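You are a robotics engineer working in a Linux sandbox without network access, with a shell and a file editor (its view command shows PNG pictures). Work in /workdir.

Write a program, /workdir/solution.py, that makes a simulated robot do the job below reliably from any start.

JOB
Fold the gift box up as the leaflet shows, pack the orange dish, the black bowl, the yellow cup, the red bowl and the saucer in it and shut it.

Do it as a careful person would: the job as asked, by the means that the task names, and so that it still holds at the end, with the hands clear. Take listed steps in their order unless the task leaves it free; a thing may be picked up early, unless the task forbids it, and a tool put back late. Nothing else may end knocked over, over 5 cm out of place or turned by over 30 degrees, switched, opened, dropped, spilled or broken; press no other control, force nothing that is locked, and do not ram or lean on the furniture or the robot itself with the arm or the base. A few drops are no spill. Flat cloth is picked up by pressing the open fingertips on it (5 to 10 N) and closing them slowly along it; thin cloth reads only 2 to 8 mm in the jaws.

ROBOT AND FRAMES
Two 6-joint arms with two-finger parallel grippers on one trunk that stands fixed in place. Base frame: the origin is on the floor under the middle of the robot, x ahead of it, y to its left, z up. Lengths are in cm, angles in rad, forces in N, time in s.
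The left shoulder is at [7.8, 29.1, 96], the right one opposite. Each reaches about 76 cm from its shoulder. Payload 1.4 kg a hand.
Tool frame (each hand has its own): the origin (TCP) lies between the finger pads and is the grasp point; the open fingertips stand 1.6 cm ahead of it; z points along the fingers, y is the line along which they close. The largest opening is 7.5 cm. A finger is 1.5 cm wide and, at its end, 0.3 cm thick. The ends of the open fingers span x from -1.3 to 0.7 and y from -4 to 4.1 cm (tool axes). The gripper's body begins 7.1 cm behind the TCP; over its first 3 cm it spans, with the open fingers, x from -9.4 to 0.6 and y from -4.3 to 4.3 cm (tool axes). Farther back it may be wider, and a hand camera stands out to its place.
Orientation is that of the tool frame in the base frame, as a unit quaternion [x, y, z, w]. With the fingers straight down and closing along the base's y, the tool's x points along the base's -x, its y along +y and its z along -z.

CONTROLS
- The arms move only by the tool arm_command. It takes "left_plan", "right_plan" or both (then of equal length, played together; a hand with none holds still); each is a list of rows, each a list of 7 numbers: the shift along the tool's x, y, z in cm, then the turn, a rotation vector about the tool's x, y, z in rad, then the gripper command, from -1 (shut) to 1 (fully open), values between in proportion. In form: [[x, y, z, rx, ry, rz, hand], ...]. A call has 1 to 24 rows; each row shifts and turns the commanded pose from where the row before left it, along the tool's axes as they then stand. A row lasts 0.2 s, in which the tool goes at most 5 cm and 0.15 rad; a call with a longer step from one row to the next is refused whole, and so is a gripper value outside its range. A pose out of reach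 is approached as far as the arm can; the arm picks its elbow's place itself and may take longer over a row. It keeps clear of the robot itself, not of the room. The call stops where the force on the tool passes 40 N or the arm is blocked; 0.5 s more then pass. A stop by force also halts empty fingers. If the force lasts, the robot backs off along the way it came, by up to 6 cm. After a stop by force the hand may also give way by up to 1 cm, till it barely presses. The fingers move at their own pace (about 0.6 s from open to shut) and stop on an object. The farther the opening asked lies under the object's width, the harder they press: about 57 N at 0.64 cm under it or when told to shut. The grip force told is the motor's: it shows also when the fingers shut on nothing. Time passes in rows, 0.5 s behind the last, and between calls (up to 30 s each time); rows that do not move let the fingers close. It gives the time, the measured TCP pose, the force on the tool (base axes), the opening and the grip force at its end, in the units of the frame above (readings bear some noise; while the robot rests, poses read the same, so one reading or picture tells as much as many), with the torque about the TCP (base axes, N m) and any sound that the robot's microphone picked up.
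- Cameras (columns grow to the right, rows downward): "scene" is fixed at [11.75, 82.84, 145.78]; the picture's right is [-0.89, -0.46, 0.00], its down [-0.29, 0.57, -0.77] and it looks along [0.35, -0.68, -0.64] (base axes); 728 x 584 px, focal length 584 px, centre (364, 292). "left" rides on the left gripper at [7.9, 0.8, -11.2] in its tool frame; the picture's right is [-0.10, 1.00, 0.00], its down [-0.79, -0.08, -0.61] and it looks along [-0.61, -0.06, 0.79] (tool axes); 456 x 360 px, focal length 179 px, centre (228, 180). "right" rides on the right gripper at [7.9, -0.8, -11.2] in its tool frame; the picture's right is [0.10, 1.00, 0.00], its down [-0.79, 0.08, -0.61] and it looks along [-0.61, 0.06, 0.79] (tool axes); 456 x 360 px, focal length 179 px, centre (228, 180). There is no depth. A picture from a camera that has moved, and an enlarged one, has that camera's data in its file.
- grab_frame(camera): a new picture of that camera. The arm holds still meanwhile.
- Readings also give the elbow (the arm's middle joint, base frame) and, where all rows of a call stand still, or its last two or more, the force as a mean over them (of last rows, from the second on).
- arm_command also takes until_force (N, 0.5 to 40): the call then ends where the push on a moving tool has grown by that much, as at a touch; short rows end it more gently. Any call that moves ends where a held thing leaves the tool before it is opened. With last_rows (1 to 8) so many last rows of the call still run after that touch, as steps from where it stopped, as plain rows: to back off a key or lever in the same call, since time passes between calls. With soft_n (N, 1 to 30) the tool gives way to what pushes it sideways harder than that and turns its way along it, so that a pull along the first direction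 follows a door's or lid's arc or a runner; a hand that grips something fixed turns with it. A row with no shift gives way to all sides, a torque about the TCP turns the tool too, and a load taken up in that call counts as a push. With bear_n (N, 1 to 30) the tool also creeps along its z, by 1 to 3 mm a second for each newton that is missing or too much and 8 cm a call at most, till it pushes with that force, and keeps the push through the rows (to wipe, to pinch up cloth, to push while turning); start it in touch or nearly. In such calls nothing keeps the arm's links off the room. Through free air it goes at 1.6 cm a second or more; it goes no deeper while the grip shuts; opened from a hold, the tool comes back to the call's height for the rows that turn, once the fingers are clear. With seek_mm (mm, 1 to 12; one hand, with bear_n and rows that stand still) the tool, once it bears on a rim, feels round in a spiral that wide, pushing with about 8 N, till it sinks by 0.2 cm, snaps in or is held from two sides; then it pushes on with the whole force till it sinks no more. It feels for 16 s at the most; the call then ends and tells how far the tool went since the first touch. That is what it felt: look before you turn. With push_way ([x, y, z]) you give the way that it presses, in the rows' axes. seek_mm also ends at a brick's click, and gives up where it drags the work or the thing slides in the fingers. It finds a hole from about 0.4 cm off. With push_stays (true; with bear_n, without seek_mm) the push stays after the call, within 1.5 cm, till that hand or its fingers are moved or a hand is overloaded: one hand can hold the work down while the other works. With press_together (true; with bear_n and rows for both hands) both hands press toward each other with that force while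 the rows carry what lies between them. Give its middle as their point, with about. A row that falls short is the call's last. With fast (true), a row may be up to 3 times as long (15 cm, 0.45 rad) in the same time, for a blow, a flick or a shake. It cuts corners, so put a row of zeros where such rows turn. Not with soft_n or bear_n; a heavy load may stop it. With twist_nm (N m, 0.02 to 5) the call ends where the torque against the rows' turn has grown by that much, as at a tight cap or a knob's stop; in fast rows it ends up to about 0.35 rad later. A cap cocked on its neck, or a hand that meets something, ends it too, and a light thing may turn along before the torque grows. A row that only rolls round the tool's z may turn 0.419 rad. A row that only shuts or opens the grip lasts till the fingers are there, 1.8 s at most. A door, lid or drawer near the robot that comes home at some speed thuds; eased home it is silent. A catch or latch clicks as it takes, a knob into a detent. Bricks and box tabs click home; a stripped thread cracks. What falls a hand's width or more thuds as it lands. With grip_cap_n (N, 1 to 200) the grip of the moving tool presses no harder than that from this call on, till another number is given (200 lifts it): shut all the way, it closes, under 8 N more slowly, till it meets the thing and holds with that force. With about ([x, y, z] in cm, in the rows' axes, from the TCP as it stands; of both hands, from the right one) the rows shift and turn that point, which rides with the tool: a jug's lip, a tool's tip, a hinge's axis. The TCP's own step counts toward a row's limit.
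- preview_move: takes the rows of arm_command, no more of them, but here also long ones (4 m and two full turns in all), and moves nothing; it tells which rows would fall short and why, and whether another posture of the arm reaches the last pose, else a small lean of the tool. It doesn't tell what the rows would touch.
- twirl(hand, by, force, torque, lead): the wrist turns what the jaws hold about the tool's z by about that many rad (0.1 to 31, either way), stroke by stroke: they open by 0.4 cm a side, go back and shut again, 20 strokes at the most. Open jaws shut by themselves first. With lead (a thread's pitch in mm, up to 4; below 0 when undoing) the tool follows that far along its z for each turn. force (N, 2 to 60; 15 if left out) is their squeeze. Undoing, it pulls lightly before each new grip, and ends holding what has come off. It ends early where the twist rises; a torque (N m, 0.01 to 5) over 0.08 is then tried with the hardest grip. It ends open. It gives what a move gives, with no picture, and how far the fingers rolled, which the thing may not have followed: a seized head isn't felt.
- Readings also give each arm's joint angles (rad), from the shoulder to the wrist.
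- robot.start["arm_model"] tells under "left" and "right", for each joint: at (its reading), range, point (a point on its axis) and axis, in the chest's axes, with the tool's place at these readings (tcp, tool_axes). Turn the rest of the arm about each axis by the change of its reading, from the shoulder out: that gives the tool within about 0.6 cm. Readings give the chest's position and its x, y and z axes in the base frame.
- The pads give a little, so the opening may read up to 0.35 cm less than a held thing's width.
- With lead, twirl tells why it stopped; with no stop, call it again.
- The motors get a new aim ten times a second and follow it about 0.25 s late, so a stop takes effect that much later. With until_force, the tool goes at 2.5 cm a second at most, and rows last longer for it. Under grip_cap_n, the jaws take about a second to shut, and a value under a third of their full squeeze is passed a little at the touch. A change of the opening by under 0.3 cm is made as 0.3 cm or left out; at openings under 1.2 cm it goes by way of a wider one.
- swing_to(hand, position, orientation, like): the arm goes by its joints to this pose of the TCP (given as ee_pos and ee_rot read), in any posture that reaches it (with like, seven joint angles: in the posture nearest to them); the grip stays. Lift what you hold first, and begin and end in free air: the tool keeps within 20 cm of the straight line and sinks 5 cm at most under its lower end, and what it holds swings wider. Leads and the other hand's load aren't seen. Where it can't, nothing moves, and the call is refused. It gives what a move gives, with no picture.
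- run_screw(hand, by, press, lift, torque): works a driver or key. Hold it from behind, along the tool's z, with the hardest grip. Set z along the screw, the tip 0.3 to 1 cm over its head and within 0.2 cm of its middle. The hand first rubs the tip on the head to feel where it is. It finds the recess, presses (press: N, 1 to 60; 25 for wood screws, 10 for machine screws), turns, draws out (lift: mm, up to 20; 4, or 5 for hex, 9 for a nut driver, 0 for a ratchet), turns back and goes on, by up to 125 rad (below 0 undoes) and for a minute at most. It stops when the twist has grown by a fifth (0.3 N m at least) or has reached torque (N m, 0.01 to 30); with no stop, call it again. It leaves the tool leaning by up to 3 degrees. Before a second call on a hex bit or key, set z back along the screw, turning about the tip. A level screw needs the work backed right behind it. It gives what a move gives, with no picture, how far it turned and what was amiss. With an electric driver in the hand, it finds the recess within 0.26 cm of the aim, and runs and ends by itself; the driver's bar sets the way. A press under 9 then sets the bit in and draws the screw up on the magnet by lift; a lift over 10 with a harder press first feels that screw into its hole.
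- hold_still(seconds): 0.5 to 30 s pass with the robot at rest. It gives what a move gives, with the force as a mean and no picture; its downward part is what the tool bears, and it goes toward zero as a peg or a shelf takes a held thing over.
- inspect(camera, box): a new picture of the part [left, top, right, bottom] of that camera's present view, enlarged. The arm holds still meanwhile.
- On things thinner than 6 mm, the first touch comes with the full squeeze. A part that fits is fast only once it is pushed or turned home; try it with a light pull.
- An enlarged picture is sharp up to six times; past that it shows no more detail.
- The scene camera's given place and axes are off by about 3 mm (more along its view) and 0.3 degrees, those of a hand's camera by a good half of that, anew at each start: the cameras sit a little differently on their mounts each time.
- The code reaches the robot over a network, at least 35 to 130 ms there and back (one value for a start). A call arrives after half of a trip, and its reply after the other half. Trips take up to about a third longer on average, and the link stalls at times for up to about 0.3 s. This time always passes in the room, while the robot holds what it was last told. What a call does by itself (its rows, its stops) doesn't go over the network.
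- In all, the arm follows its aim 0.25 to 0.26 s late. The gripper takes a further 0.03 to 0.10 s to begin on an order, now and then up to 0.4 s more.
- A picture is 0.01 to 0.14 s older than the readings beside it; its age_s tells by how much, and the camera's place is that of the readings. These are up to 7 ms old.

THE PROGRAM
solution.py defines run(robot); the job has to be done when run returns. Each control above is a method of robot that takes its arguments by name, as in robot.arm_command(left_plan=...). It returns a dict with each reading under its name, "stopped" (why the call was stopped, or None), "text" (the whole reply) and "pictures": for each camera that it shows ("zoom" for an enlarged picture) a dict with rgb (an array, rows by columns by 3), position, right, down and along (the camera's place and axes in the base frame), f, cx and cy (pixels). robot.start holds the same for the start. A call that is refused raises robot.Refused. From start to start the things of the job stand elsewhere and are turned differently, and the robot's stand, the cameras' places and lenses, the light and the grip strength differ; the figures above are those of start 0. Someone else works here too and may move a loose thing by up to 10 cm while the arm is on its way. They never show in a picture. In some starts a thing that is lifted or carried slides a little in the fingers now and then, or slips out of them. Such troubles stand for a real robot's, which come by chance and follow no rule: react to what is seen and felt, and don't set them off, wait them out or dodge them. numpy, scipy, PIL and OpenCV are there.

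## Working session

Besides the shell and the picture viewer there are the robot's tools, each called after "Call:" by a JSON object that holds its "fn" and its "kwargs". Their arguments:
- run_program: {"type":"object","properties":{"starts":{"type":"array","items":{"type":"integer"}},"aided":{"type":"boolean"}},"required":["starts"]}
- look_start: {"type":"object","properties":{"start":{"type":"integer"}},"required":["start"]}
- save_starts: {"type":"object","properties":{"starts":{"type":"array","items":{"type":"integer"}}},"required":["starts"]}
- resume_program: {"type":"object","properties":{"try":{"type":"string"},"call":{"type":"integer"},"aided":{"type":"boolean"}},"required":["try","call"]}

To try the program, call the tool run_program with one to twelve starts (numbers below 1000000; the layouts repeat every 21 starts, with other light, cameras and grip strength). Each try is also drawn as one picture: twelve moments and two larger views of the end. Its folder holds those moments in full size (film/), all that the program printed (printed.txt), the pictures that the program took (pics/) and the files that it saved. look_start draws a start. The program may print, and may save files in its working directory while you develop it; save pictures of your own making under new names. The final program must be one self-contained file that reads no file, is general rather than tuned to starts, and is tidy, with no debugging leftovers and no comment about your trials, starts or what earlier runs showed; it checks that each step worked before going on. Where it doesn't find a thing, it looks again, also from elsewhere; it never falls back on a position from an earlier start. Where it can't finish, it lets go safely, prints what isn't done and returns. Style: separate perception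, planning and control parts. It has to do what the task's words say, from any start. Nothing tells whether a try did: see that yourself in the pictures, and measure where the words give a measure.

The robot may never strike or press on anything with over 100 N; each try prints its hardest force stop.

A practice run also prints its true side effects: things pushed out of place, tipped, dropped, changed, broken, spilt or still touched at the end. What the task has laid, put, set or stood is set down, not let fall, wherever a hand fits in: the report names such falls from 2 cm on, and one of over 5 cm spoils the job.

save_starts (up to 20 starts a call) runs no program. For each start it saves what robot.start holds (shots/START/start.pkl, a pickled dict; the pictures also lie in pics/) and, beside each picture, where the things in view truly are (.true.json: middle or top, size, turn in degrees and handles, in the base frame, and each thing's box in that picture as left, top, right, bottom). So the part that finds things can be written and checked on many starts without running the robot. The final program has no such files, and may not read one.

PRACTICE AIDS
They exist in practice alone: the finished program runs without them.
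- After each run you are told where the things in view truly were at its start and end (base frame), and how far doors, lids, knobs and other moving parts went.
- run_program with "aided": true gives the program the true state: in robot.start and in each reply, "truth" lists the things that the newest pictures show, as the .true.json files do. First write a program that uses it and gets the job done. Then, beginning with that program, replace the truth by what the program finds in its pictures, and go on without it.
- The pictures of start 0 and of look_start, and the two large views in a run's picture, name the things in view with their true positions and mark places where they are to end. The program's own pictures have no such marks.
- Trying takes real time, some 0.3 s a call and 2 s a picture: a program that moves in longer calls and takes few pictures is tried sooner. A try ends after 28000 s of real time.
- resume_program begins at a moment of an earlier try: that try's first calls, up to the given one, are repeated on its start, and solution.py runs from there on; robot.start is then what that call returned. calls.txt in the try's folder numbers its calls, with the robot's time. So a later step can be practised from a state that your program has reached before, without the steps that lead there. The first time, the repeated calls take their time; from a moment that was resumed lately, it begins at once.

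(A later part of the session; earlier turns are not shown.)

```bash
cd /workdir && sed -n 360,442p src/d_plan.py
```

```text
        return abs(abs(style[2]) - SQUARE)

    def goals(self, box, style):
        crease = self.section(box, style)
        return [self.astride(crease, 3.2)] + [crease.grip(angle, self.OUT, 0.3) for angle in self.angles(box)[1:]]

    def astride(self, crease, opening):
        """The jaws start a little ahead in their turn, as the wrist's range is short."""
        goal = crease.grip(crease.rest, self.OUT, opening)
        return goal.but(rot=crease.spin(self.AHEAD) @ goal.rot)


FRONT = ["front wall", "wall top", "inner wall"]


def with_front(box, *degrees):
    return box.copy(**dict(zip(FRONT, vec(*degrees) * DEG)))


class Raise(Fold):
    """Pushes the front wall up, with a fingertip at the edge of the inner wall."""

    holding = Hold([(x, y) for x in (-3.5, 0, 3.5) for y in (0, 4)], 18.0)
    touched = Steady.touched
    OUT, ROLL = 2.4, -25 * DEG

    def __init__(self, peak=130 * DEG):
        super().__init__("inner wall", peak)

    def styles(self, box):
        return itertools.product(self.places, (1, -1), LEANS[2:-2])

    def support(self, box, style):
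        return [box.point((x, -8, 0)) for x in (-4, 4)]

    def stages(self, box):
        """Rows of the front wall's, wall top's and inner wall's angles, and the push inward and downward."""
        return [(*self.rest(box), 2, 0), (4, 6, 26, 3, -3), (20, 9, 34, 3, -2.5), (90, 8, 36, 3, 1)]

    def rest(self, box):
        return [box.angles[name] / DEG for name in FRONT]

    def outcome(self, box):
        return with_front(box, 50, 5, 22)

    def stage(self, box, angle):
        """The stage at which the inner wall has an angle to the table."""
        rows = np.array(self.stages(box))
        return [np.interp(angle / DEG, np.maximum.accumulate(rows[:, :3].sum(1)), column) for column in rows.T]

    def shape(self, box, angle):
        return with_front(box, *self.stage(box, angle)[:3])

    def angles(self, box):
        return np.linspace(sum(self.rest(box)) * DEG, self.peak, 4)

    def shapes(self, box):
        return [self.shape(box, angle) for angle in self.angles(box)]

    def roll(self, angle):
        return self.ROLL

    def opening(self, angle, snug):
        return 0.0

    def goal(self, box, style, angle):
        wall, roll = Section(box, "front wall", *style), self.roll(angle)
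        corner = self.shape(box, angle).hinge("inner wall")[0] + style[0] * wall.axis
        finger = wall.spin(max(angle, SQUARE + roll))
        tip = corner + wall.spin(angle) @ wall.out * INNER_WALL_DEPTH - finger @ wall.out * (INNER_WALL_DEPTH - self.OUT)
        tip += finger @ wall.out * max(0.0, TABLE + 0.3 - tip[2]) / math.cos(roll) + wall.corner * UP
        tip += np.interp(angle / DEG, (150, 210), (CARD, 0)) * wall.out - finger @ UP * CARD / 2
        opening = self.opening(angle, ((wall.origin - tip) @ wall.out + CARD / 2) / math.cos(roll))
        inward, down = self.stage(box, angle)[3:]
        return Goal(tip, wall.spin(roll) @ wall.upright, TIP - wall.outer * opening / 2, opening,
                    -inward * wall.out - down * UP)

    def goals(self, box, style):
        first, *others = [self.goal(box, style, angle) for angle in self.angles(box)]
        return [first.but(box.rot @ vec(0, -1.5, 0))] + others


class Break(Fold):
```

```bash
cd /workdir && sed -n 1,400p src/f_job.py
```

```text
# ======================================================================================
# Control: moving about and looking
# ======================================================================================

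class Motion:
    """Moves that all tasks are made of."""

    def __init__(self, robot):
        self.rig, self.room = Rig(robot), Room()
        self.planner, self.arms, self.belief = Planner(self.room), self.rig.arms, self.rig.belief

    @property
    def box(self):
        return self.belief.box

    def balls(self, hand):
        return arm_balls(hand, self.arms[hand].posture(), self.arms[hand].opening)

    def clearance(self, hand, opening, held=None):
        return self.planner.clearance(hand, opening, self.box, self.balls(OTHER[hand]), held)

    def travel(self, hand, goal, held=None):
        """Takes a hand through free air to a goal; the jaws stay as they are if they hold a dish."""
        route = self.planner.route(hand, self.arms[hand].posture(), inverse(hand, goal.tcp, goal.rot),
                                   self.clearance(hand, goal.opening, held))
        self.rig.move({hand: [step.but(opening=None if held else goal.opening) for step in route]},
                      16 if held else 22, free=True)

    def rest(self, hand):
        goal = Goal(vec(27, 44 * HANDS[hand], TABLE + 24), DOWN, TIP, FULL_OPENING)
        if np.linalg.norm(self.arms[hand].point() - goal.point) > 5:
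            self.travel(hand, goal)

    def lift(self, hand, height, opening=0.0):
        """Takes the load off a hand, opens it slowly and raises it."""
        arm = self.arms[hand]
        goal = unloaded(arm.goal).but(point=arm.point(arm.goal.at))
        path = [goal] + [goal.but(opening=part * opening) for part in (0.5, 0.7, 0.85, 1, 1) if opening]
        self.insist(hand, path + [path[-1].but(height * UP)], 10, free=True)

    def insist(self, hand, path, speed, against=None, **options):
        """Follows a path under load, while a hand that holds the box takes up half of the sideways push.

        Jaws that close round a turning panel may be taken for a lost grip; the path then goes on.
        """
        arm = self.arms[hand]
        for stops in itertools.count():
            goals = {hand: path}
            if against:
                goals[OTHER[hand]] = [against.but(force=against.force - goal.force * vec(0.5, 0.5, 0)) for goal in path]
            try:
                return self.rig.move(goals, speed, **options)
            except Setback as setback:
                if "left the tool" not in str(setback) or stops == 4:
                    raise
            misses = [np.linalg.norm(arm.point(goal.at) - goal.point) for goal in path]
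            path = path[min(int(np.argmin(misses)) + 1, len(path) - 1):]

    def land(self, hand, goal):
        """Brings a hand down on a spot, anew if friction in its joints has put it aside, and then loads it."""
        arm, offset = self.arms[hand], np.zeros(3)
        for _ in range(3):
            self.rig.settle(hand, unloaded(goal).but(offset + UP), 0.2, 8)
            self.insist(hand, [unloaded(goal).but(offset), goal.but(offset, force=0.2 * goal.force, moment=0.2 * goal.moment)],
                        4, dwell=1)
            miss = (arm.point(goal.at) - goal.point) * vec(1, 1, 0)
            if np.linalg.norm(miss) < 0.35:
                break
            offset -= 0.8 * miss
        self.insist(hand, [goal.but(offset)], 4, dwell=1)

    def wait(self, seconds):
        self.rig.call("hold_still", seconds=seconds)

    def let_go_of_all(self):
        """Frees both hands from whatever they touch, the less loaded one first."""
        for arm in sorted(self.arms.values(), key=lambda arm: arm.goal.force[2], reverse=True):
            for back, up in ((4, 4), (0, 6), (2, 0)):
                here = Goal(arm.point(), arm.pose()[1])
                if here.point[2] > TABLE + 22:
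                    break
                try:
                    openings = np.minimum(arm.opening + vec(0.2, 0.5, 0.8, 1.2, 1.6), FULL_OPENING)
                    path = [here] + [here.but(opening=opening) for opening in openings] + [here.backed(back)]
                    self.insist(arm.hand, path + [path[-1].but(up * UP)], 6, free=True)
                    break
                except Setback as setback:
                    print(f"backing off: {setback}")


class Looking(Motion):
    """Keeps the beliefs about the box, the room and the dishes up to date."""

    SIGHTS = [(48, -38), (48, 38), (30, -25), (30, 25), (64, -25), (64, 25), (35, -52), (35, 52), (45, -5), (45, 5)]

    def picture(self, camera):
        return self.rig.scene_close_up(self.box.point((0, 6, 0)), 30) if camera == "scene" else self.rig.view(camera)

    def look(self, hand, guesses=()):
        """Takes pictures until one shows the box, with the hand's own camera first; returns those taken, if one did."""
        views = []
        for camera in (hand, "scene", OTHER[hand]):
            views.append(self.picture(camera))
            if self.belief.recognise(views[-1], guesses) if guesses else self.belief.update(views[-1]):
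                return views
        for view in views:
            if self.belief.find_again(view):
                self.belief.update(self.picture(hand))
                return views
        return None

    def go_to_see(self, hand, target, bearing=0.0):
        """Takes a hand to where its camera sees a point; returns whether there is such a place."""
        self.rest(OTHER[hand])
        goal = self.planner.lookout(hand, target, bearing, self.clearance(hand, FULL_OPENING))
        if goal:
            self.travel(hand, goal)
        return goal is not None

    def review(self, hand, names, guesses=()):
        """Looks, from elsewhere if need be, until the box's place and some of its creases are known."""
        def known():
            return seen and not set(names) & set(self.belief.unsure())

        seen = self.look(hand, guesses)
        if seen and not known():
            self.belief.update(self.picture("scene"))
        for hand, bearing in itertools.product((hand, OTHER[hand]), (0, 45 * DEG, -45 * DEG)):
            if known():
                return
            target = np.mean([self.box.hinge(name)[0] for name in names] + [self.box.point((0, 0, 0))], 0)
            if self.go_to_see(hand, target, bearing):
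                seen = self.look(hand, () if seen else guesses) or seen
        if not seen:
            raise Setback("the box isn't as expected")

    def survey(self):
        """Finds the box, the table and the leaflet, from the first pictures and, where they don't do, from others."""
        views = [self.rig.view(camera, self.rig.robot.start["pictures"][camera]) for camera in ("scene", *HANDS)]
        views = [view for view in views if self.belief.update(view)]
        for hand, aside in itertools.product(HANDS, (8, -8, 0)):
            if len(views) >= 2:
                break
            arm = self.arms[hand]
            self.rig.move({hand: [Goal(vec(28, (22 + aside) * HANDS[hand], TABLE + 27), DOWN, TIP, arm.grip)]}, 15, free=True)
            views += [view for view in map(self.rig.view, ("scene", hand)) if self.belief.update(view)]
        self.room.survey(views, self.box)
        if self.room.outline is None:
            raise Failed("the box isn't to be seen")
        self.room.find_dishes(views, DISHES)

    def lost_dishes(self):
        return [name for name in DISHES if name not in self.room.dishes and name not in self.belief.contents]

    def seek_dishes(self):
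        """Looks in the box and all over the table for the dishes whose places aren't known."""
        sights = [self.box.place[:2]] * self.belief.locked + self.SIGHTS
        for bearing, (x, y) in itertools.product((0, 45 * DEG, -45 * DEG), sights):
            hand = "left" if y > 0 else "right"
            if self.lost_dishes() and self.go_to_see(hand, vec(x, y, TABLE), bearing):
                views = [self.rig.view(hand), self.rig.view("scene")]
                self.belief.update(views[0])
                self.room.find_dishes(views, self.lost_dishes())
        for name in self.lost_dishes():
            raise Failed(f"the {name} isn't to be seen")

    def confirm(self, hand, planned, names=()):
        """Looks once more before the hand sets to work: things may have been moved while it was on its way."""
        dishes, views = dict(self.room.dishes), self.look(hand)
        if not views:
            raise Setback("the box isn't as expected")
        if (np.linalg.norm((self.box.place - planned.place) * vec(1, 1, 12)) > 2.5
                or any(abs(self.box.fold(name) - planned.fold(name)) > 12 * DEG for name in names)):
            raise Changed("the box isn't as planned")
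        near = [name for name in dishes if np.linalg.norm(dishes[name] - self.box.point((0, 6, 0))) < 35]
        for name in self.room.find_dishes(views[:1], near):
            if np.linalg.norm(self.room.dishes[name] - dishes[name]) > 4:
                raise Changed(f"the {name} isn't where it was")


# ======================================================================================
# Control: folding
# ======================================================================================

class Folding(Looking):
    """One method for each kind of task on the box."""

    def get_ready(self, task, height):
        """Brings the hands into place for a task; returns the working hand and its style."""
        planned, hand, style = self.box, task.way.hand, task.way.style
        if task.holder:
            holder, above = OTHER[hand], task.holding.ready(task.holding.goals(planned, task.holder.style)[0], 5)
            if not balls_gap(arm_balls(holder, inverse(holder, above.tcp, above.rot)), self.balls(hand)) > 7:
                self.rest(hand)
            self.travel(holder, above)
            self.confirm(holder, planned)
            self.hold(task.holding, task.holder)
        else:
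            self.rest(OTHER[hand])
        self.travel(hand, task.ready(task.goals(self.box, style)[0], height))
        self.confirm(hand, planned, {task.name} & set(PANELS))
        return hand, style

    def hold(self, holding, way):
        goal = holding.goals(self.box, way.style)[0]
        self.rig.settle(way.hand, holding.ready(goal, holding.hover), 0.4)
        self.insist(way.hand, [unloaded(goal)] * 3 + [goal], 5, grip_cap_n=200)

    def expect(self, name, angle, spread, slide):
        """A panel has been let go at about an angle, and the box may have slid."""
        self.belief.expect(name, angle, spread)
        self.belief.loosen_place(slide)

    def drag(self, task):
        hand, _ = self.get_ready(task, 5)
        self.hold(task, task.way)
        holds = {way.hand: (holding, way.style) for holding, way in ((task, task.way), (task.holding, task.holder)) if way}
        boxes = [self.box.placed(*place) for place in path_between(self.box.place, task.path[-1])]
        paths = {}
        for each, (holding, style) in holds.items():
            goals = [holding.goals(box, style)[0] for box in boxes]
            pull = TABLE_FRICTION * holding.press * unit((goals[-1].point - self.arms[each].point()) * vec(1, 1, 0))
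            paths[each] = [goal.but(force=goal.force + pull) for goal in goals]
        try:
            self.rig.move(paths, 7, dwell=1)
            misses = {each: (path[-1].point - self.arms[each].point()) * vec(1, 1, 0) for each, path in paths.items()}
            self.rig.move({each: [paths[each][-1].but(miss)] for each, miss in misses.items()}, 7, dwell=1)
        finally:
            self.belief.slid(min(boxes, key=lambda box: np.linalg.norm(
                task.goals(box, task.way.style)[0].point - self.arms[hand].point())).place)
        for each, (holding, _) in holds.items():
            self.lift(each, 8, holding.opening)
        self.review(hand, [])

    def prise(self, task):
        hand, style = self.get_ready(task, 4)
        arm, crease = self.arms[hand], task.section(self.box, style)
        self.land(hand, task.landing(crease, 1.0))
        path = [task.landing(crease, gap) for gap in (0.75, 0.5, 0.25, 0.0)]
        self.insist(hand, path + [path[-1].but(opening=crease.span - 0.75)], 4, dwell=3, grip_cap_n=200)
        first, angle, peak = task.rolled(crease, crease.rest), crease.rest, crease.rest + crease.roll
        error = arm.point(first.at) - first.point
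        while arm.squeeze > 1.5 and angle < peak:
            angles = steps(angle, min(angle + 23 * DEG, peak), 1.5 * DEG)
            self.insist(hand, [task.rolled(crease, a).but(error) for a in angles], 4, grip_cap_n=task.SQUEEZE)
            angle = angles[-1]
        if arm.squeeze > 1.5:
            self.wait(4)
        rest = max(crease.rest, kept_angle(angle))
        path = [task.rolled(crease, a).but(error, force=-10 * UP) for a in steps(angle + DEG, rest + 5 * DEG, 4 * DEG)]
        path += [path[-1].but(opening=crease.span + gap, force=-6 * UP) for gap in (-0.2, 0.2, 0.6, 1.2)]
        self.insist(hand, path + [unloaded(path[-1]).but(4 * UP)], 6)
        self.expect(task.name, 0.8 * rest, 10 * DEG, 0.4)
        self.review(hand, [task.name])

    def bend(self, task):
        hand, style = self.get_ready(task, 4.5)
        crease = task.section(self.box, style)
        bite = task.bite(crease)
        self.rig.settle(hand, crease.fork(crease.rest, bite, 0, 0.7, 0.7), speed=8)
        self.insist(hand, [crease.fork(crease.rest, bite, task.PRESS)], 4, dwell=2, grip_cap_n=200)
        self.insist(hand, [crease.fork(angle, bite, task.PRESS) for angle in steps(crease.rest, task.peak, 5 * DEG)], 5)
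        self.wait(5)
        crease.rest = rest = max(crease.rest, kept_angle(task.peak))
        path = [crease.fork(angle, bite, 4) for angle in steps(task.peak, rest, 6 * DEG)]
        path += [crease.fork(rest, bite, 0, gap / 2, gap) for gap in steps(0, 1.6, 0.25)]
        self.insist(hand, path + [path[-1].but((bite + 3) * UP)], 7)
        self.expect(task.name, rest, 10 * DEG, 1.0)
        self.review(hand, [task.name])

    def flatten(self, task):
        hand, style = self.get_ready(task, 5)
        crease = task.section(self.box, style)
        landing = task.goal(crease, crease.rest, 0.6)
        self.rig.settle(hand, unloaded(landing).but(UP), 0.2, 8)
        self.insist(hand, [unloaded(landing), landing], 4, dwell=1)
        self.insist(hand, task.stroke(crease, crease.rest), 1.5, grip_cap_n=200, dwell=1)
        self.wait(4)
        crease.rest = max(crease.rest, kept_angle(task.peak))
        path = task.stroke(crease, crease.rest)[::-1] + [task.goal(crease, crease.rest, 1.0)]
        self.insist(hand, path + [unloaded(path[-1]), unloaded(path[-1]).backed(5).but(UP)], 6)
        self.expect(task.name, crease.rest, 8 * DEG, 0.6)
        for child in NAMES:
            if PANELS[child].parent == task.name:
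                self.belief.loosen(child, 3 * DEG)
        self.review(hand, [task.name])

    def swing(self, task):
        hand, style = self.get_ready(task, 5)
        crease = task.section(self.box, style)
        self.rig.settle(hand, task.astride(crease, 3.2), 0.3, 8)
        taken = crease.rest + task.AHEAD
        path = [task.astride(crease, 1.4), crease.grip(taken, task.OUT, 0.6), crease.grip(taken, task.OUT)]
        path += [crease.grip(angle, task.OUT) for angle in steps(taken, task.peak, 7 * DEG)]
        self.insist(hand, path, 6, grip_cap_n=200)
        self.wait(4)
        crease.rest = max(crease.rest, kept_angle(task.peak))
        path = [crease.grip(angle, task.OUT) for angle in steps(task.peak, crease.rest, 7 * DEG)]
        path += [crease.grip(crease.rest, task.OUT, opening) for opening in steps(0.3, 2.7, 0.6)]
        self.insist(hand, path + [path[-1].but(6 * UP)], 8)
        self.lift(OTHER[hand], 6)
        self.expect(task.name, crease.rest, 10 * DEG, 0.3)
        self.belief.loosen(PANELS[task.name].parent, 2 * DEG)
        self.review(hand, [task.name])

    def review_front(self, hand, *guesses):
        """Tells which of some shapes, each three angles and their spread in degrees, the front wall has taken."""
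        self.belief.loosen_place(0.4)
        guesses = [(with_front(self.box, *guess[:3]), dict.fromkeys(FRONT, guess[3] * DEG)) for guess in guesses]
        self.belief.expect_angles(*guesses[0])
        self.review(hand, FRONT[:1], guesses)

    def raise_front(self, task):
        hand, style = self.get_ready(task, 4)
        holder, box = self.arms[OTHER[hand]].goal, self.box
        self.rig.settle(hand, unloaded(task.goals(box, style)[0]), 0.4, 8)
        first, *_, last = task.angles(box)
        path = [task.goal(box, style, angle) for angle in (first, *steps(first, last, 4 * DEG))]
        self.insist(hand, path, 6, holder, grip_cap_n=200)
        self.wait(4)
        path = [unloaded(task.goal(box, style, angle)) for angle in steps(last, 70 * DEG, 6 * DEG)]
        self.insist(hand, path + [path[-1].backed(6)], 8, holder)
        self.lift(OTHER[hand], 8)
        self.review_front(hand, (50, 5, 22, 6), (*task.rest(box), 6))

    def break_top(self, task):
        hand, style = self.get_ready(task, 8)
        box, first = self.box, self.box.fold("inner wall")
        astride = task.astride(box, style, first, 2.2)
        self.rig.move({hand: [astride.backed(6.5)]}, 8, free=True)
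        self.rig.settle(hand, astride.backed(1.5), 0.15, 8)
        self.insist(hand, [astride.backed(1.5).but(opening=1.3), astride.but(opening=1.3)], 4, dwell=1, grip_cap_n=200)
        self.insist(hand, [task.goal(box, style, first)], 4, dwell=3)
        self.insist(hand, [task.goal(box, style, angle) for angle in steps(first, task.peak, 4 * DEG)], 5)
        self.wait(5)
        rest = first + kept_angle(task.peak - first)
        path = [unloaded(task.goal(box, style, angle)) for angle in steps(task.peak, rest, 5 * DEG)]
        path += [task.astride(box, style, rest, opening) for opening in steps(0.6, 2.4, 0.45)]
        self.insist(hand, path + [path[-1].backed(7)], 7)
        self.review_front(hand, (50, 45, 20, 8), (50, 15, 50, 8))

    def tuck(self, task):
        hand, style = self.get_ready(task, 5)
        holder, box = self.arms[OTHER[hand]].goal, self.box
        self.rig.settle(hand, unloaded(task.goals(box, style)[0]), 0.4, 8)
        first, *_, last = task.angles(box)
        path = [task.goal(box, style, angle) for angle in (first, *steps(first, last, 4 * DEG))]
        self.insist(hand, path, 5, holder, grip_cap_n=200)
        self.insist(hand, [path[-1].but(opening=0.0)], 5, holder, dwell=4)
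        path = [task.pinch(box, style, *stage) for stage in ((3.0, 1.9, 3), (2.0, 2.15, 4), (1.0, 2.4, 4))]
        self.insist(hand, path, 4, holder, dwell=2)
        path = [task.pinch(box, style, 1.0, max(width, 1.0), 0).but(opening=width)
                for width in (2.0, 1.6, 1.2, 0.8, 0.0) for _ in range(4)]
        self.insist(hand, path, 4, holder, dwell=2)
        path = [path[-1].but(opening=opening) for opening in steps(0.6, 2.6, 0.4)]
        self.insist(hand, path + [path[-1].but(8 * UP)], 7, holder)
        self.lift(OTHER[hand], 8)
        self.review_front(hand, (90, 76, 103, 3), (52, 51, 43, 8))

    def seat(self, task):
        hand, style = self.get_ready(task, 4)
        goal = task.goals(self.box, style)[0]
        self.rig.settle(hand, unloaded(goal).but(UP), 0.2)
        self.insist(hand, [goal.but(force=-press * UP) for press in (4, 8, 12, 16, 20, 25) for _ in range(3)], 4)
        self.lift(hand, 6)
        if self.rig.clicks >= 2:
            self.belief.lock()
            self.review_front(hand, (90, 90, 90, 1.5))
        else:
            self.review_front(hand, (90, 76, 103, 3), (52, 51, 43, 8))

    def review_lid(self, hand, *guesses):
        """Tells which of some shapes, each the back wall's and the lid's angle and their spread, the lid has taken."""
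        self.belief.loosen_place(0.4)
        names = ["back wall", "lid"]
        guesses = [(self.box.copy(**dict(zip(names, vec(*guess[:2]) * DEG))), dict.fromkeys(names, guess[2] * DEG))
                   for guess in guesses]
        self.belief.expect_angles(*guesses[0])
        self.review(hand, names[1:], guesses)

    def lift_lid(self, task):
        hand, style = self.get_ready(task, 6)
        box, first = self.box, self.box.fold("back wall")
        astride = task.goal(box, style, first, 2.4)
        self.rig.move({hand: [astride.backed(4.5)]}, 8, free=True)
        self.rig.settle(hand, astride, 0.3, 8)
        self.insist(hand, [astride.but(opening=1.0), astride.but(opening=0.0)], 5, dwell=4, grip_cap_n=16)
        self.insist(hand, [task.goal(box, style, angle) for angle in steps(first, task.peak, 4 * DEG)], 7)
        self.wait(4)
        rest = 13 * DEG
        box = box.folded("back wall", rest)
        path = [unloaded(task.goal(box, style, angle)) for angle in steps(task.peak, rest, 5 * DEG)]
        path += [task.goal(box, style, rest, opening) for opening in (0.6, 1.2, 2.4)]
        self.insist(hand, path + [path[-1].backed(6)], 8)
        self.lift(OTHER[hand], 8, task.holding.opening)
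        self.belief.loosen("flap", 5 * DEG)
        self.review_lid(hand, (12, 5, 6))
```

```bash
cd /workdir && cat src/e_control.py; cat dev/dbg.py; cat dev/mk.sh dev/l.sh dev/d.sh dev/v.sh
```

```text
# ======================================================================================
# Control
# ======================================================================================

class Arm:
    """One arm: turns goals into rows, allowing for its calibration, friction and softness."""

    def __init__(self, hand, belief, reply):
        self.hand, self.belief = hand, belief
        self.q = None
        self.read(reply)
        self.aim = self.q.copy()            # joint angles last commanded
        self.aim_pose = self.read_pose
        self.sag = np.zeros(6)              # lag at rest that is neither friction nor load
        self.heading = np.zeros(6)          # the way each joint last went
        self.grip = self.opening
        self.goal = Goal(self.point(), self.pose()[1])

    def read(self, reply):
        q = np.array(reply[self.hand + "_joint angles"])[[0, 1, 3, 4, 5, 6]]
        if self.q is not None:
            self.belief.arm_moved(self.hand, q - self.q)
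        self.q = q
        self.read_pose = (np.array(reply[self.hand + "_ee_pos"]),
                          Rotation.from_quat(reply[self.hand + "_ee_rot"]).as_matrix())
        self.opening = reply[self.hand + "_opening"]
        self.squeeze = reply[self.hand + "_grasp_force"]
        self.wrench = np.array([*reply[self.hand + "_wrist_force"], *reply[self.hand + "_moment"]])

    @property
    def strain(self):
        """Each joint's lag behind its command: its torque over its stiffness."""
        return self.aim - self.q - self.sag

    def twist_per_state(self):
        return self.belief.arm_twist(self.hand, self.q, self.strain)

    def pose(self):
        """The true TCP and orientation, as far as they are known."""
        twist = self.twist_per_state() @ self.belief.mean
        return self.read_pose[0] + twist[:3], turn(twist[3:]) @ self.read_pose[1]

    def point(self, at=TIP):
        tcp, rot = self.pose()
        return tcp + rot @ at

    def load(self, at=TIP):
        """The force that the tool exerts at a point, from the joints' lag."""
        tcp, rot = self.read_pose
        per_newton = jacobian(self.hand, self.q, tcp + rot @ at)[:3].T / 100 / JOINT_STIFFNESS[:, None]
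        lag = self.strain - JOINT_SLACK * self.heading
        return np.linalg.lstsq(per_newton / JOINT_SLACK[:, None], lag / JOINT_SLACK, rcond=None)[0]

    def lag_for(self, q, goal):
        tcp, rot = forward(self.hand, q)
        return give(self.hand, q, tcp + rot @ goal.at, goal.force, goal.moment)

    def posture(self):
        """The joint angles of a faultless arm that had its tool where this one truly is."""
        q = inverse(self.hand, *self.pose())
        return q if joint_margin(q) > -0.2 else self.q

    def joints_for(self, goal, guess):
        """The readings at which the tool is truly at a goal, and the lag that exerts its load."""
        q = guess
        for _ in range(3):
            lag = self.lag_for(q, goal)
            twist = self.belief.arm_twist(self.hand, q, lag) @ self.belief.mean
            q = inverse(self.hand, goal.tcp - twist[:3], turn(-twist[3:]) @ goal.rot)
            if joint_margin(q) < -0.1:
                raise Setback(f"the {self.hand} hand can't reach {np.round(goal.point)}")
        return q, self.lag_for(q, goal)

    def waypoints(self, goals, step, turn_step):
        """Goals a row apart, from where the tool is."""
        last = self.goal.but(point=self.point(self.goal.at), rot=self.pose()[1])
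        points = []
        for goal in goals:
            distance = np.linalg.norm(goal.point - last.tcp - last.rot @ goal.at)
            count = math.ceil(max(1, distance / step, np.linalg.norm(rotvec_of(last.rot.T @ goal.rot)) / turn_step,
                                  np.linalg.norm(goal.force - last.force) / 6))
            points += [last.toward(goal, (i + 1) / count) for i in range(count)]
            last = goal
        return points

    def aims(self, goals, step, turn_step):
        """Joint commands with finger openings, one a row."""
        q, lag, aims = self.q, self.lag_for(self.q, self.goal), []
        for goal in self.waypoints(goals, step, turn_step):
            q_next, lag_next = self.joints_for(goal, q)
            self.heading = np.where(np.abs(q_next - q) > 0.0015, np.sign(q_next - q),
                                    np.where(np.abs(lag_next - lag) > 0.003, np.sign(lag_next - lag), self.heading))
            q, lag = q_next, lag_next
            if goal.opening is not None:
                self.grip = goal.opening
            aims.append((q + lag + self.sag + JOINT_SLACK * self.heading, self.grip))
        self.goal = goals[-1]
        return aims

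    def rows(self, aims, limit=1):
        rows = []
        for aim, grip in aims:
            self.aim = np.clip(aim, JOINT_LOW, JOINT_HIGH)
            (tcp, rot), (tcp_next, rot_next) = self.aim_pose, forward(self.hand, self.aim)
            spin = rotvec_of(rot.T @ rot_next)
            count = math.ceil(max(1, np.linalg.norm(tcp_next - tcp) / 4.9 / limit, np.linalg.norm(spin) / 0.148 / limit))
            for i in range(count):
                shift = (rot @ turn(spin * i / count)).T @ (tcp_next - tcp) / count
                rows.append([*shift.tolist(), *(spin / count).tolist(),
                             float(np.clip(2 * grip / FULL_OPENING - 1, -1, 1))])
            self.aim_pose = tcp_next, rot_next
        return rows

    def learn_sag(self):
        """After a move through free air, whatever lag friction doesn't explain is sag."""
        self.sag = np.clip(self.aim - self.q - JOINT_SLACK * self.heading, -0.06, 0.06)

    def infer_command(self):
        """The robot has not taken the rows as given; the motors' torque tells where its command is."""
        self.aim = self.q + self.sag - give(self.hand, self.q, self.read_pose[0], self.wrench[:3], 100 * self.wrench[3:])
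        self.aim_pose = forward(self.hand, self.aim)
        self.goal = Goal(self.point(), self.pose()[1], force=self.load())

    def forget_command(self):
        """The robot has set its commanded pose to the measured one."""
        self.aim, self.aim_pose = self.q.copy(), self.read_pose
        self.heading = np.zeros(6)
        self.goal = Goal(self.point(), self.pose()[1])


class Rig:
    """Both arms and the cameras."""

    def __init__(self, robot):
        self.robot = robot
        self.belief = Belief()
        self.arms = {hand: Arm(hand, self.belief, robot.start) for hand in HANDS}
        self.scene_picture = robot.start["pictures"]["scene"]
        self.clicks = 0

    @property
    def box(self):
        return self.belief.box

    def call(self, name, **arguments):
        try:
            reply = getattr(self.robot, name)(**arguments)
        except self.robot.Refused as refusal:
            for arm in self.arms.values():
                arm.infer_command()
            raise Setback(f"a call was refused: {refusal}") from refusal
        if "left_joint angles" in reply:
            for arm in self.arms.values():
                arm.read(reply)
        self.clicks += reply["text"].partition("heard:")[2].partition("\n")[0].count("click")
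        return reply

    def play(self, plans, **options):
        """Sends rows, which have to be played to their end."""
        length = max(len(rows) for rows in plans.values())
        for rows in plans.values():
            rows += [[0.0] * 6 + rows[-1][6:]] * (length - len(rows))
        for first in range(0, length, 24):
            reply = self.call("arm_command", **options,
                              **{hand + "_plan": rows[first:first + 24] for hand, rows in plans.items()})
            if reply["stopped"]:
                for hand in plans:
                    self.arms[hand].forget_command()
                raise Setback(reply["stopped"])
            if "out of reach" in reply["text"]:
                for hand in plans:
                    self.arms[hand].infer_command()
                raise Setback("a move fell short")

    def move(self, goals, speed=10.0, free=False, dwell=0, **options):
        """Takes hands through lists of goals at about that many cm a second."""
        plans = {}
        for hand, path in goals.items():
            arm = self.arms[hand]
            aims = arm.aims(path, speed * 0.2, min(0.13, speed * 0.025))
            plans[hand] = arm.rows(aims + aims[-1:] * dwell)
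        self.play(plans, **options)
        if free:
            for hand in goals:
                self.arms[hand].learn_sag()

    def settle(self, hand, goal, tolerance=0.25, speed=10.0):
        """Moves through free air and corrects until the tool is at the goal."""
        arm = self.arms[hand]
        for _ in range(3):
            self.move({hand: [goal]}, speed, free=True)
            if (np.linalg.norm(arm.point(goal.at) - goal.point) < tolerance
                    and np.linalg.norm(rotvec_of(arm.pose()[1].T @ goal.rot)) < tolerance / 10):
                break

    def view(self, camera, picture=None):
        """A picture with its camera corrected and the robot's own parts masked."""
        if picture is None:
            picture = self.call("grab_frame", camera=camera)["pictures"][camera]
        if camera == "scene":
            matrix = np.zeros((6, len(self.belief.mean)))
            matrix[:, Belief.SCENE] = np.eye(6)
            view = View(picture, np.array(picture["position"], float), matrix)
        else:
            view = View(picture, self.arms[camera].read_pose[0], self.arms[camera].twist_per_state())
        view.correct(self.belief.mean)
        for hand, arm in self.arms.items():
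            tcp, rot = arm.pose()
            hulls = [hull @ rot.T + tcp for hull in hand_hulls(arm.opening)]
            if hand == camera:
                hulls = hulls[:-2]
            else:
                hulls += link_hulls(hand, arm.q)
            for hull in hulls:
                view.hide(hull, 0.15 if hand == camera else 0.5)
        return view

    def scene_close_up(self, centre, radius):
        """An enlarged view from the scene camera."""
        whole = self.view("scene", self.scene_picture)
        pixel, depth = whole.project(centre)
        height, width = whole.hidden.shape
        half = min(radius * whole.f / depth / height * 2, 1.0) * vec(width, height) / 2
        pixel = np.clip(pixel, half, vec(width, height) - half)
        window = [int(v) for v in (*(pixel - half), *(pixel + half))]
        return self.view("scene", self.call("inspect", camera="scene", box=window)["pictures"]["zoom"])


import pickle, traceback, base64, time, json, zlib, sys, types
np.set_printoptions(precision=2, suppress=True, linewidth=200)
LOG=open('log.txt','w'); DET=open('detail.txt','w')
def det(*a): print(*a,file=DET,flush=True)
def log(*a): print(*a,file=LOG,flush=True); det(*a)
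D=math.degrees; RAD=math.radians
def overlay(box,view):
    z=2 if view.rgb.shape[1]<500 else 1.25
    im=cv2.resize(view.rgb,None,fx=z,fy=z,interpolation=cv2.INTER_CUBIC).copy()
    index,points,across,miss,w=match_rims(box,view,3)
    for p,m,ww in zip(view.project(points)[0],miss,w):
        cv2.circle(im,tuple(((p+.5)*z*4).astype(int).tolist()),5,(0,255,0) if ww>.2 and abs(m)<1.5*(1 if z==2 else 2) else (255,0,0),-1,cv2.LINE_AA,2)
    return im
class Spy:
    def __init__(s,robot,n): s.r=robot; s.n=n; s.start=robot.start; s.Refused=robot.Refused; s.truth={}; s.fresh={}; s.t=0; s.upd(robot.start)
    def upd(s,r):
        if r.get('truth'):
            s.fresh={t['name']:t for t in r['truth']}; s.truth.update(s.fresh)
        s.t=r.get('t',s.t)
    def __getattr__(s,name):
        def f(**k):
            s.n+=1
            r=getattr(s.r,name)(**k); s.upd(r)
            if r.get('stopped'): (det if 'left the tool' in r['stopped'] else log)('  ',s.n,'STOP',r['stopped'][11:62])
            for l in r['text'].split('\n'):
                if any(w in l for w in('click','heard','short','thud')) and name!='preview_move': log('  ',s.n,'TXT',l.replace('out of reach, approached as far as the arm can','SHORT')[:130])
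            return r
        return f
def tname(n): return 'gift box '+n.replace('near','left').replace('far','right').replace('wing','lid wing').replace('flap','lid flap')
def short(n): return 'Fw' if n=='far wing' else ''.join(w[0] for w in n.split()) if ' ' in n else n
def state_line(rig,names=None,truth=None):
    b=rig.box; T=truth or rig.robot.fresh; t=T.get('gift box'); out=[]
    for n in NAMES[1:]:
        now=T.get(tname(n),{}).get('now'); a=D(b.angles[n])
        if (names is None and abs(a)>3 and not 83<a<93) or n in (names or ()) or (now is not None and abs(now-a)>(5 if names is None else 7) and n not in('wall top','inner wall')):
            out.append(f"{short(n)} {a:.0f}"+(f"±{D(rig.belief.spread(n)):.0f}" if rig.belief.spread(n)>.04 else '')+(f"/{now:.0f}" if now is not None else ''))
    return f"{b.x:.0f},{b.y:.0f},{D(b.yaw):.0f}"+(f"(e{math.hypot(t['centre'][0]-b.x,t['centre'][1]-b.y):.1f})"+(f" tilt{t['tilt']}" if t['tilt']>2 else '') if t else '')+' '+' '.join(out)
def show(rig,hand,goal):
    a=rig.arms[hand]; b=rig.box; at=goal.at
    det(f"   {rig.robot.n} {hand[0]} at",b.local(a.point(at)).round(1),'goal',b.local(goal.point).round(1),'drot',np.degrees(b.rot.T@rotvec_of(a.pose()[1]@goal.rot.T)).round(),'F',(b.rot.T@a.load(at)).round(),'o',a.opening,a.squeeze,rig.devs[hand].split(']')[1])
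def freeze(job):
    r=job.rig.robot; job.rig.robot=None; pic=job.rig.scene_picture; job.rig.scene_picture={**pic,'rgb':np.zeros_like(pic['rgb'])}
    try: return pickle.dumps((r.n,r.truth,job))
    finally: job.rig.robot=r; job.rig.scene_picture=pic
_m=sys.modules.setdefault('sol',types.ModuleType('sol'))
for _k,_v in list(globals().items()):
    if isinstance(_v,type) and _v.__module__==Job.__module__: setattr(_m,_k,_v)
for _k,_v in vars(_m).items():
    if isinstance(_v,type): _v.__module__='sol'
def mark(job,tag=''):
    open(f's{job.rig.robot.n}.pkl','wb').write(zlib.compress(freeze(job)))
    if tag: log('MARK',job.rig.robot.n,tag)
def tfold(rig,n): return RAD(rig.robot.truth[tname(n)]['now'])
_update=Belief.update
def update(self,view,*a,**k):
    rig=JOB.rig; before=(self.mean.copy(),self.cov.copy()); ok=_update(self,view,*a,**k); f=self.last_fit
    d={k:v for k,v in vars(view).items() if k not in('log','rgb')}
    open(f'v{rig.robot.n:04d}.pkl','wb').write(zlib.compress(pickle.dumps((before,d,cv2.imencode('.png',view.rgb)[1],rig.robot.fresh,self.mean,self.locked,self.contents))))
    det(f" {rig.robot.n} {'look' if ok else 'NOFIT'} {'scene' if view.rgb.shape[1]>500 else 'hand'} sh{f.share:.2f}/{f.matched}/{f.surprise:.0f}",state_line(rig))
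    if not ok: NOFIT.append(rig.robot.n)
    cv2.imwrite(f'o{rig.robot.n:04d}.jpg',overlay(rig.box,view)[...,::-1],[1,85])
    return ok
NOFIT=[]
Belief.update=update
_spot=Packing.spot_dish
def spot(self,hand,name,around,half):
    view=self.rig.view(hand); centre,score=find_dish(view,colour_kinds(view),DISHES[name],around,(half,half)); t=self.rig.robot.fresh.get(name)
    det(f' {self.rig.robot.n} spot {name} {score:.2f}',centre.round(1),t and (t['centre'],t.get('tilt')))
    im=cv2.resize(view.rgb,None,fx=2,fy=2,interpolation=cv2.INTER_CUBIC)
    for p in view.project(centre+DISHES[name].points)[0]: cv2.circle(im,tuple(((p+.5)*8).astype(int).tolist()),5,(0,255,0),-1,cv2.LINE_AA,2)
    cv2.imwrite(f'o{self.rig.robot.n:04d}.jpg',im[...,::-1],[1,85])
    return centre if score>0.45 else None
Packing.spot_dish=spot
_move=Rig.move
def move(self,goals,speed=10.0,free=False,**k):
    _move(self,goals,speed,free,**k)
    if not free:
        for h in goals: show(self,h,goals[h][-1])
Rig.move=move
_play=Rig.play
def play(self,plans,**k):
    n0=self.robot.n; ends={h:self.arms[h].aim_pose for h in plans}
    def dev(h,pose): a=self.arms[h]; return f"{h[0]} dev {(pose[0]-a.read_pose[0]).round(1)} {np.linalg.norm(pose[0]-a.read_pose[0]):.1f} {np.linalg.norm(rotvec_of(pose[1]@a.read_pose[1].T)):.2f} W{np.linalg.norm(a.wrench[:3]):.0f}"
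    try: _play(self,plans,**k)
    except Setback as e:
        if 'stopped in row' in str(e) and 'left the' not in str(e):
            row=int(str(e).split()[3])+24*(self.robot.n-n0-1)
            for h,rows in plans.items():
                t,R=ends[h]
                for r in rows[row:][::-1]: R=R@turn(r[3:6]).T; t=t-R@vec(*r[:3])
                log('     ',dev(h,(t,R)),row,len(rows))
        raise
    self.devs={h:dev(h,ends[h]) for h in plans}
Rig.play=play
def print(*a,**k):
    import builtins
    builtins.print(*a,**k) if k else (det if 'stopped in' in str(a[0]) else log)('  !',*a)
_carry_out=Job.carry_out
def carry_out(self,task):
    r=self.rig.robot; mark(self); w=task.way; n,t=r.n,r.t; NOFIT.clear()
    head=f"{n} {type(task).__name__} {short(task.name)} {w.hand[0]}({','.join(f'{x:.1f}' for x in w.style if np.ndim(x)==0)})"
    det('##',head,task.holder and task.holder.style)
    try: _carry_out(self,task)
    finally:
        extra=''
        if task.name in DISHES:
            c=self.room.dishes.get(task.name); T=r.truth.get(task.name)
            extra=f" at {None if c is None else self.box.local(c).round(1)} want {np.round(w.style[0][:2],1)}"+(f" true {self.box.local(T['centre']).round(1)} tilt {T.get('tilt')}" if T else '')
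        if isinstance(task,(Drag,Slide)): extra=f"want {(task.path[-1]*vec(1,1,57.3)).round()} yaw/{r.fresh.get('gift box',{}).get('yaw')}"
        names=FRONT if isinstance(task,(Raise,Break,Seat)) else ['back wall','lid'] if isinstance(task,(Lift,Push)) else [task.name]
        log(head,f'{r.t-t:.0f}s',state_line(self.rig,names),extra,f'nofit{sorted(set(NOFIT))}' if NOFIT else '')
Job.carry_out=carry_out
def peek(job,tag,hand,names=('front wall','wall top','inner wall'),cams=('scene',)):
    f={}
    for c in (*cams,hand): job.rig.call('grab_frame',camera=c); f.update(job.rig.robot.fresh)
    a=job.arms[hand]; b=job.box; t=f.get('gift box',{})
    log(f"  {job.rig.robot.n} t{job.rig.robot.t:.0f} {tag}",' '.join(f"{short(n)} {f[tname(n)]['now']:.0f}" for n in names if tname(n) in f),t.get('centre'),t.get('yaw'),t.get('tilt'),f"S{a.squeeze:.0f} o{a.opening:.2f}",b.local(a.point(a.goal.at)).round(1),b.local(a.goal.point).round(1),(b.rot.T@a.load(a.goal.at)).round())
def main(job): job.work()
def run(robot):
    global JOB
    t0=time.time()
    try:
        if STATE:
            n,truth,JOB=pickle.loads(zlib.decompress(base64.b64decode(STATE))); JOB.rig.robot=Spy(robot,n); JOB.rig.robot.truth=truth
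        else:
            JOB=Job(Spy(robot,0)); JOB.survey(); log('begin',state_line(JOB.rig),list(JOB.room.dishes))
        main(JOB)
    except Exception: log(traceback.format_exc()[-500:])
    log(f'end {JOB.rig.robot.n} t{JOB.rig.robot.t:.0f} wall {time.time()-t0:.0f}')
#!/bin/bash
# usage: mk.sh body.py [run call]
cd /workdir
cat src/[a-y]_*.py dev/dbg.py > solution.py
if [ -n "$2" ]; then echo "STATE='$(base64 -w0 runs/$(printf %03d $2)_*$4/s$3.pkl)'" >> solution.py; else echo "STATE=None" >> solution.py; fi
cat $1 >> solution.py
python3 -m py_compile solution.py
#!/bin/bash
# usage: l.sh run [start]
cd /workdir; cat runs/$(printf %03d $1)_start${2:-*}/log.txt | sed -E 's/ +/ /g; s/\[ /[/g; s/\.( |\])/\1/g; s/, 74.[0-9]//; s/-0( |\])/0\1/g; s/\.0([,)])/\1/g' | cut -c1-${W:-170}
#!/bin/bash
# usage: d.sh run start from to
cd /workdir; awk -v a=$3 -v b=$4 '{n=$1+0; if($1=="##") n=$2+0; if(n>0||$1=="##") on=(n>=a&&n<=b); if(on) print}' runs/$(printf %03d $1)_start$2/detail.txt | sed -E 's/ +/ /g; s/\[ /[/g; s/\.( |\])/\1/g' | cut -c1-${W:-170}
#!/bin/bash
# usage: v.sh [cols] [from to | list]   (R=run number)
cd /workdir; if [ -n "$R" ]; then d=$(ls -d runs/$(printf %03d $R)_*); else d=$(ls -d runs/* | sort -V | tail -1); fi
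sed -E "${Q:+s/ (fw|wt|iw|ns|nfe|nbe|fs|ffe|fbe) (8[3-9]|9[0-3])(±[0-9]+)?(\/[0-9]+)?//g}" $d/log.txt | cut -c1-230 | tail -${N:-70}
python3 - $d ${1:-3} $2 <<'P'
import sys; sys.path.insert(0,'/workdir/dev')
from util import *
f=sorted(glob.glob(sys.argv[1]+'/o*.jpg')); num=lambda x:int(os.path.basename(x)[1:5])
if len(sys.argv)>3:
    a=sys.argv[3]
    f=[x for x in f if (int(a.split('-')[0])<=num(x)<=int(a.split('-')[1]) if '-' in a else num(x) in map(int,a.split(',')))]
ims=[]
for x in f[-24:]:
    im=np.array(Image.open(x).convert('RGB')); cv2.putText(im,os.path.basename(x)[1:-4],(5,40),0,1.3,(255,255,0),3); ims.append(im)
cols=int(sys.argv[2])
if ims: sheet(ims,cols,'/workdir/tmp/a.png',min(1.0,1500/cols/max(i.shape[1] for i in ims)))
P
```

```bash
cd /workdir && sed -n 400,630p src/f_job.py
```

```text
    def sweep(self, task, box, first, last, speed=8):
        self.insist(task.way.hand, [task.goal(box, task.way.style, angle) for angle in steps(first, last, 3 * DEG)], speed)

    def push_lid(self, task):
        hand, style = self.get_ready(task, 5)
        box = self.box
        self.rig.settle(hand, unloaded(task.goals(box, style)[0]), 0.4, 8)
        self.sweep(task, box, task.rest(box), task.peak)
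        self.wait(4)
        path = [unloaded(task.goal(box, style, angle)) for angle in steps(task.peak, 44 * DEG, 4 * DEG)]
        self.insist(hand, path + [path[-1].backed(6)], 8)
        self.lift(OTHER[hand], 8, task.holding.opening)
        self.review_lid(hand, (46, 8, 7), (box.fold("back wall") / DEG, box.fold("lid") / DEG, 6))

    def shut(self, task):
        hand, style = self.get_ready(task, 5)
        box, other, horn = self.box, OTHER[hand], task.holding

        def lean(first, last, slack, press):
            return [horn.leaning(box, task.holder.style, angle, slack, press) for angle in steps(first, last, 6 * DEG)]

        def bear(angle, press):
            self.insist(hand, [task.goal(box, style, angle).but(force=-press * UP)], 4, dwell=2)

        self.rig.settle(hand, unloaded(task.goals(box, style)[0]), 0.4, 8)
        self.sweep(task, box, task.rest(box), task.UPRIGHT)
        self.insist(other, lean(0, 0, 0.35, 0) + lean(0, horn.WIDE, 0.35, 0) + lean(horn.WIDE, horn.WIDE, 0, 3), 5)
        self.sweep(task, box, task.UPRIGHT, task.LANDED, 6)
        bear(task.LANDED, 2)
        self.insist(other, lean(horn.WIDE, horn.STEEP, 0.1, 2), 3, dwell=1)
        for angle in steps(task.LANDED, task.GUIDED, 4.5 * DEG):
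            bear(angle, 3)
        path = lean(horn.STEEP, 45 * DEG, 0.4, 0)
        self.insist(other, path + [path[-1].backed(2), path[-1].backed(7)], 5)
        for press in (4, 8):
            bear(task.peak, press)
        self.wait(4)
        self.lift(hand, 15)
        self.wait(8)
        self.review_lid(hand, (90, 90, 2), (75, 60, 10), (60, 40, 10))


# ======================================================================================
# Control: the dishes
# ======================================================================================

class Packing(Looking):
    GRIP = 20.0

    def spot_dish(self, hand, name, around, half):
        """Where the hand's camera sees a dish on the level of a point near it; None if it doesn't."""
        view = self.rig.view(hand)
        centre, score = find_dish(view, colour_kinds(view), DISHES[name], around, (half, half))
        return centre if score > 0.45 else None

    def take(self, task):
        """Grips a dish, after feeling the table beside it; returns the goal at which it does."""
        name, hand, (_, heading, *grip) = task.name, task.taken.hand, task.taken.style
        arm, planned, heading = self.arms[hand], self.room.dishes[name], heading + self.box.yaw
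        taking = task.taking(self.box, planned)
        self.rest(OTHER[hand])
        self.travel(hand, taking.goal(planned, heading, *grip).backed(6))
        centre = self.spot_dish(hand, name, planned, 13)
        if centre is None:
            del self.room.dishes[name]
            raise Changed(f"the {name} isn't where it was")
        self.room.dishes[name] = centre
        if np.linalg.norm(centre - planned) > 3:
            raise Changed(f"the {name} isn't where it was")
        goal = taking.goal(centre, heading, *grip)
        self.rig.settle(hand, goal.backed(3), 0.2, 8)
        centre = self.spot_dish(hand, name, centre, 2)
        if centre is None:
            raise Setback(f"the {name} can't be seen from close by")
        goal = taking.goal(centre, heading, *grip)
        touch = goal.but((TABLE - lowest_tip(goal.tcp, goal.rot, goal.opening)) * UP, force=-4 * UP)
        self.insist(hand, [goal.backed(2), goal, touch], 4, dwell=1)
        centre[2] = lowest_tip(*arm.pose(), arm.opening)
        felt = self.spot_dish(hand, name, centre, 1.5)
        goal = taking.goal(centre if felt is None else felt, heading, *grip)
        self.insist(hand, [goal], 4, dwell=1)
        self.insist(hand, [goal.but(opening=0.0)], 4, dwell=6, grip_cap_n=self.GRIP)
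        return goal

    def holds(self, task):
        return task.width - 0.9 < self.arms[task.way.hand].opening < task.width + 0.5

    def set_down(self, hand, goal):
        """Lowers a held dish till it bears on what is under it, and opens the jaws slowly."""
        arm, holding = self.arms[hand], goal.but(opening=None)
        self.rig.settle(hand, holding.but(3 * UP), 0.2, 8)
        self.insist(hand, [holding.but(UP), holding, holding.but(force=-3.5 * UP)], 3, dwell=1)
        down = holding.but(point=arm.point(goal.at), force=-UP)
        path = [down.but(opening=opening) for opening in steps(arm.opening, goal.opening, 0.4) for _ in range(2)]
        self.insist(hand, path, 4, dwell=2)
        self.insist(hand, [unloaded(path[-1]).but(height * UP) for height in (0, 2.5, 7)], 5, free=True)

    def bring(self, task, taken):
        """Takes a dish from the goal at which it was gripped to the task's spot."""
        hand, name, style = task.way.hand, task.name, task.way.style
        arm = self.arms[hand]

        def check_grip():
            if not self.holds(task):
                raise Setback(f"the {name} isn't in the hand")

        check_grip()
        self.rig.move({hand: [taken.but(7 * UP, opening=None)]}, 8, free=True)
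        check_grip()
        self.travel(hand, task.goals(self.box, style)[1], name)
        check_grip()
        if isinstance(task, Pack):
            view = self.rig.view(hand)
            view.hide(arm.point(TIP - UP) + (DISHES[name].points - UP) * 1.3, 0.3)
            if not (self.belief.update(view) or self.belief.update(self.picture("scene"))):
                raise Setback("the box isn't as expected")
        self.set_down(hand, task.goals(self.box, style)[0])

    def transfer(self, task):
        """Moves a dish, or puts it back if it can't be brought to its spot; then looks where it stands."""
        hand, name, taken = task.way.hand, task.name, self.take(task)
        try:
            self.bring(task, taken)
        except Setback:
            if self.holds(task) and self.arms[hand].squeeze > 3:
                self.rig.move({hand: [unloaded(self.arms[hand].goal).but(5 * UP, opening=None)]}, 8, free=True)
                self.travel(hand, taken.but(7 * UP), name)
                self.set_down(hand, taken)
            raise
        finally:
            del self.room.dishes[name]
        centre = self.spot_dish(hand, name, self.box.point(task.way.style[0]), 3)
        if centre is not None:
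            self.room.dishes[name] = centre

    def count_packed(self):
        """A dish that lies in the box is packed, unless it would hinder the lid and can be taken again."""
        for name, centre in list(self.room.dishes.items()):
            spot, task = self.box.local(centre), Pack(name, self.box)
            if self.belief.locked and np.abs(spot[:2]).max() < 7.5 and (
                    task.gaps(spot[None], self.box)[0] > -0.8 or self.planner.attempts[str(task)] > 3
                    or self.planner.choose_transfer(task, self.box) == math.inf):
                self.belief.contents[name] = vec(*spot[:2], CARD)
                del self.room.dishes[name]


# ======================================================================================
# The job
# ======================================================================================

class Job(Folding, Packing):
    SKILLS = {Drag: Folding.drag, Slide: Folding.drag, Prise: Folding.prise, Bend: Folding.bend,
              Flatten: Folding.flatten, Swing: Folding.swing, Raise: Folding.raise_front, Break: Folding.break_top,
              Tuck: Folding.tuck, Seat: Folding.seat, Lift: Folding.lift_lid, Push: Folding.push_lid,
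              Shut: Folding.shut, Park: Packing.transfer, Draw: Packing.transfer, Pack: Packing.transfer}
    ATTEMPTS, SETBACKS = 14, 6

    def __init__(self, robot):
        super().__init__(robot)
        self.doubts = None      # after a setback, the creases that may have changed

    def carry_out(self, task):
        """Makes one attempt at a task."""
        if self.planner.attempts[str(task)] >= self.ATTEMPTS:
            raise Failed(f"no attempt to {task} has worked")
        try:
            self.SKILLS[type(task)](self, task)
        except Changed as change:
            print(f"{task}: {change}")
            self.let_go_of_all()
        except Setback as setback:
            print(f"{task}: {setback}")
            self.doubts = [name for name in task.touched if not (self.belief.locked and name in FRONT)]
        finally:
            self.planner.note(task)

    def take_stock(self):
        self.let_go_of_all()
        self.belief.loosen_place(1.5)
        for name in self.doubts:
            self.belief.loosen(name, 15 * DEG)
        self.review(min(HANDS, key=lambda hand: np.linalg.norm(self.arms[hand].point() - self.box.point(UP))), self.doubts)
        self.doubts = None

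    def step(self):
        """Does the next task; returns whether there was one."""
        if self.doubts is not None:
            self.take_stock()
        self.seek_dishes()
        self.count_packed()
        task = self.planner.plan(self.box)
        if task:
            self.carry_out(task)
        else:
            for hand in HANDS:
                self.rest(hand)
        return task is not None

    def work(self):
        setbacks = 0
        while setbacks < self.SETBACKS:
            try:
                if not self.step():
                    return
                setbacks = 0
            except Setback as setback:
                print(setback)
                setbacks += 1
                self.doubts = list(self.doubts or []) if setbacks < 3 else [
                    name for name in NAMES[1:] if not (self.belief.locked and name in FRONT)]
        raise Failed("things aren't as expected")

    def give_up(self, reason):
        self.let_go_of_all()
        left = dict.fromkeys(str(task) for task, _ in self.planner.remaining(self.box))
        print(f"Stopped, as {reason}. Not done: {', '.join(left) or 'clear the hands'}.")


def run(robot):
    job = Job(robot)
    try:
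        job.survey()
        job.work()
        print("The box is folded, packed and shut.")
    except (Failed, Setback) as reason:
        job.give_up(reason)
```

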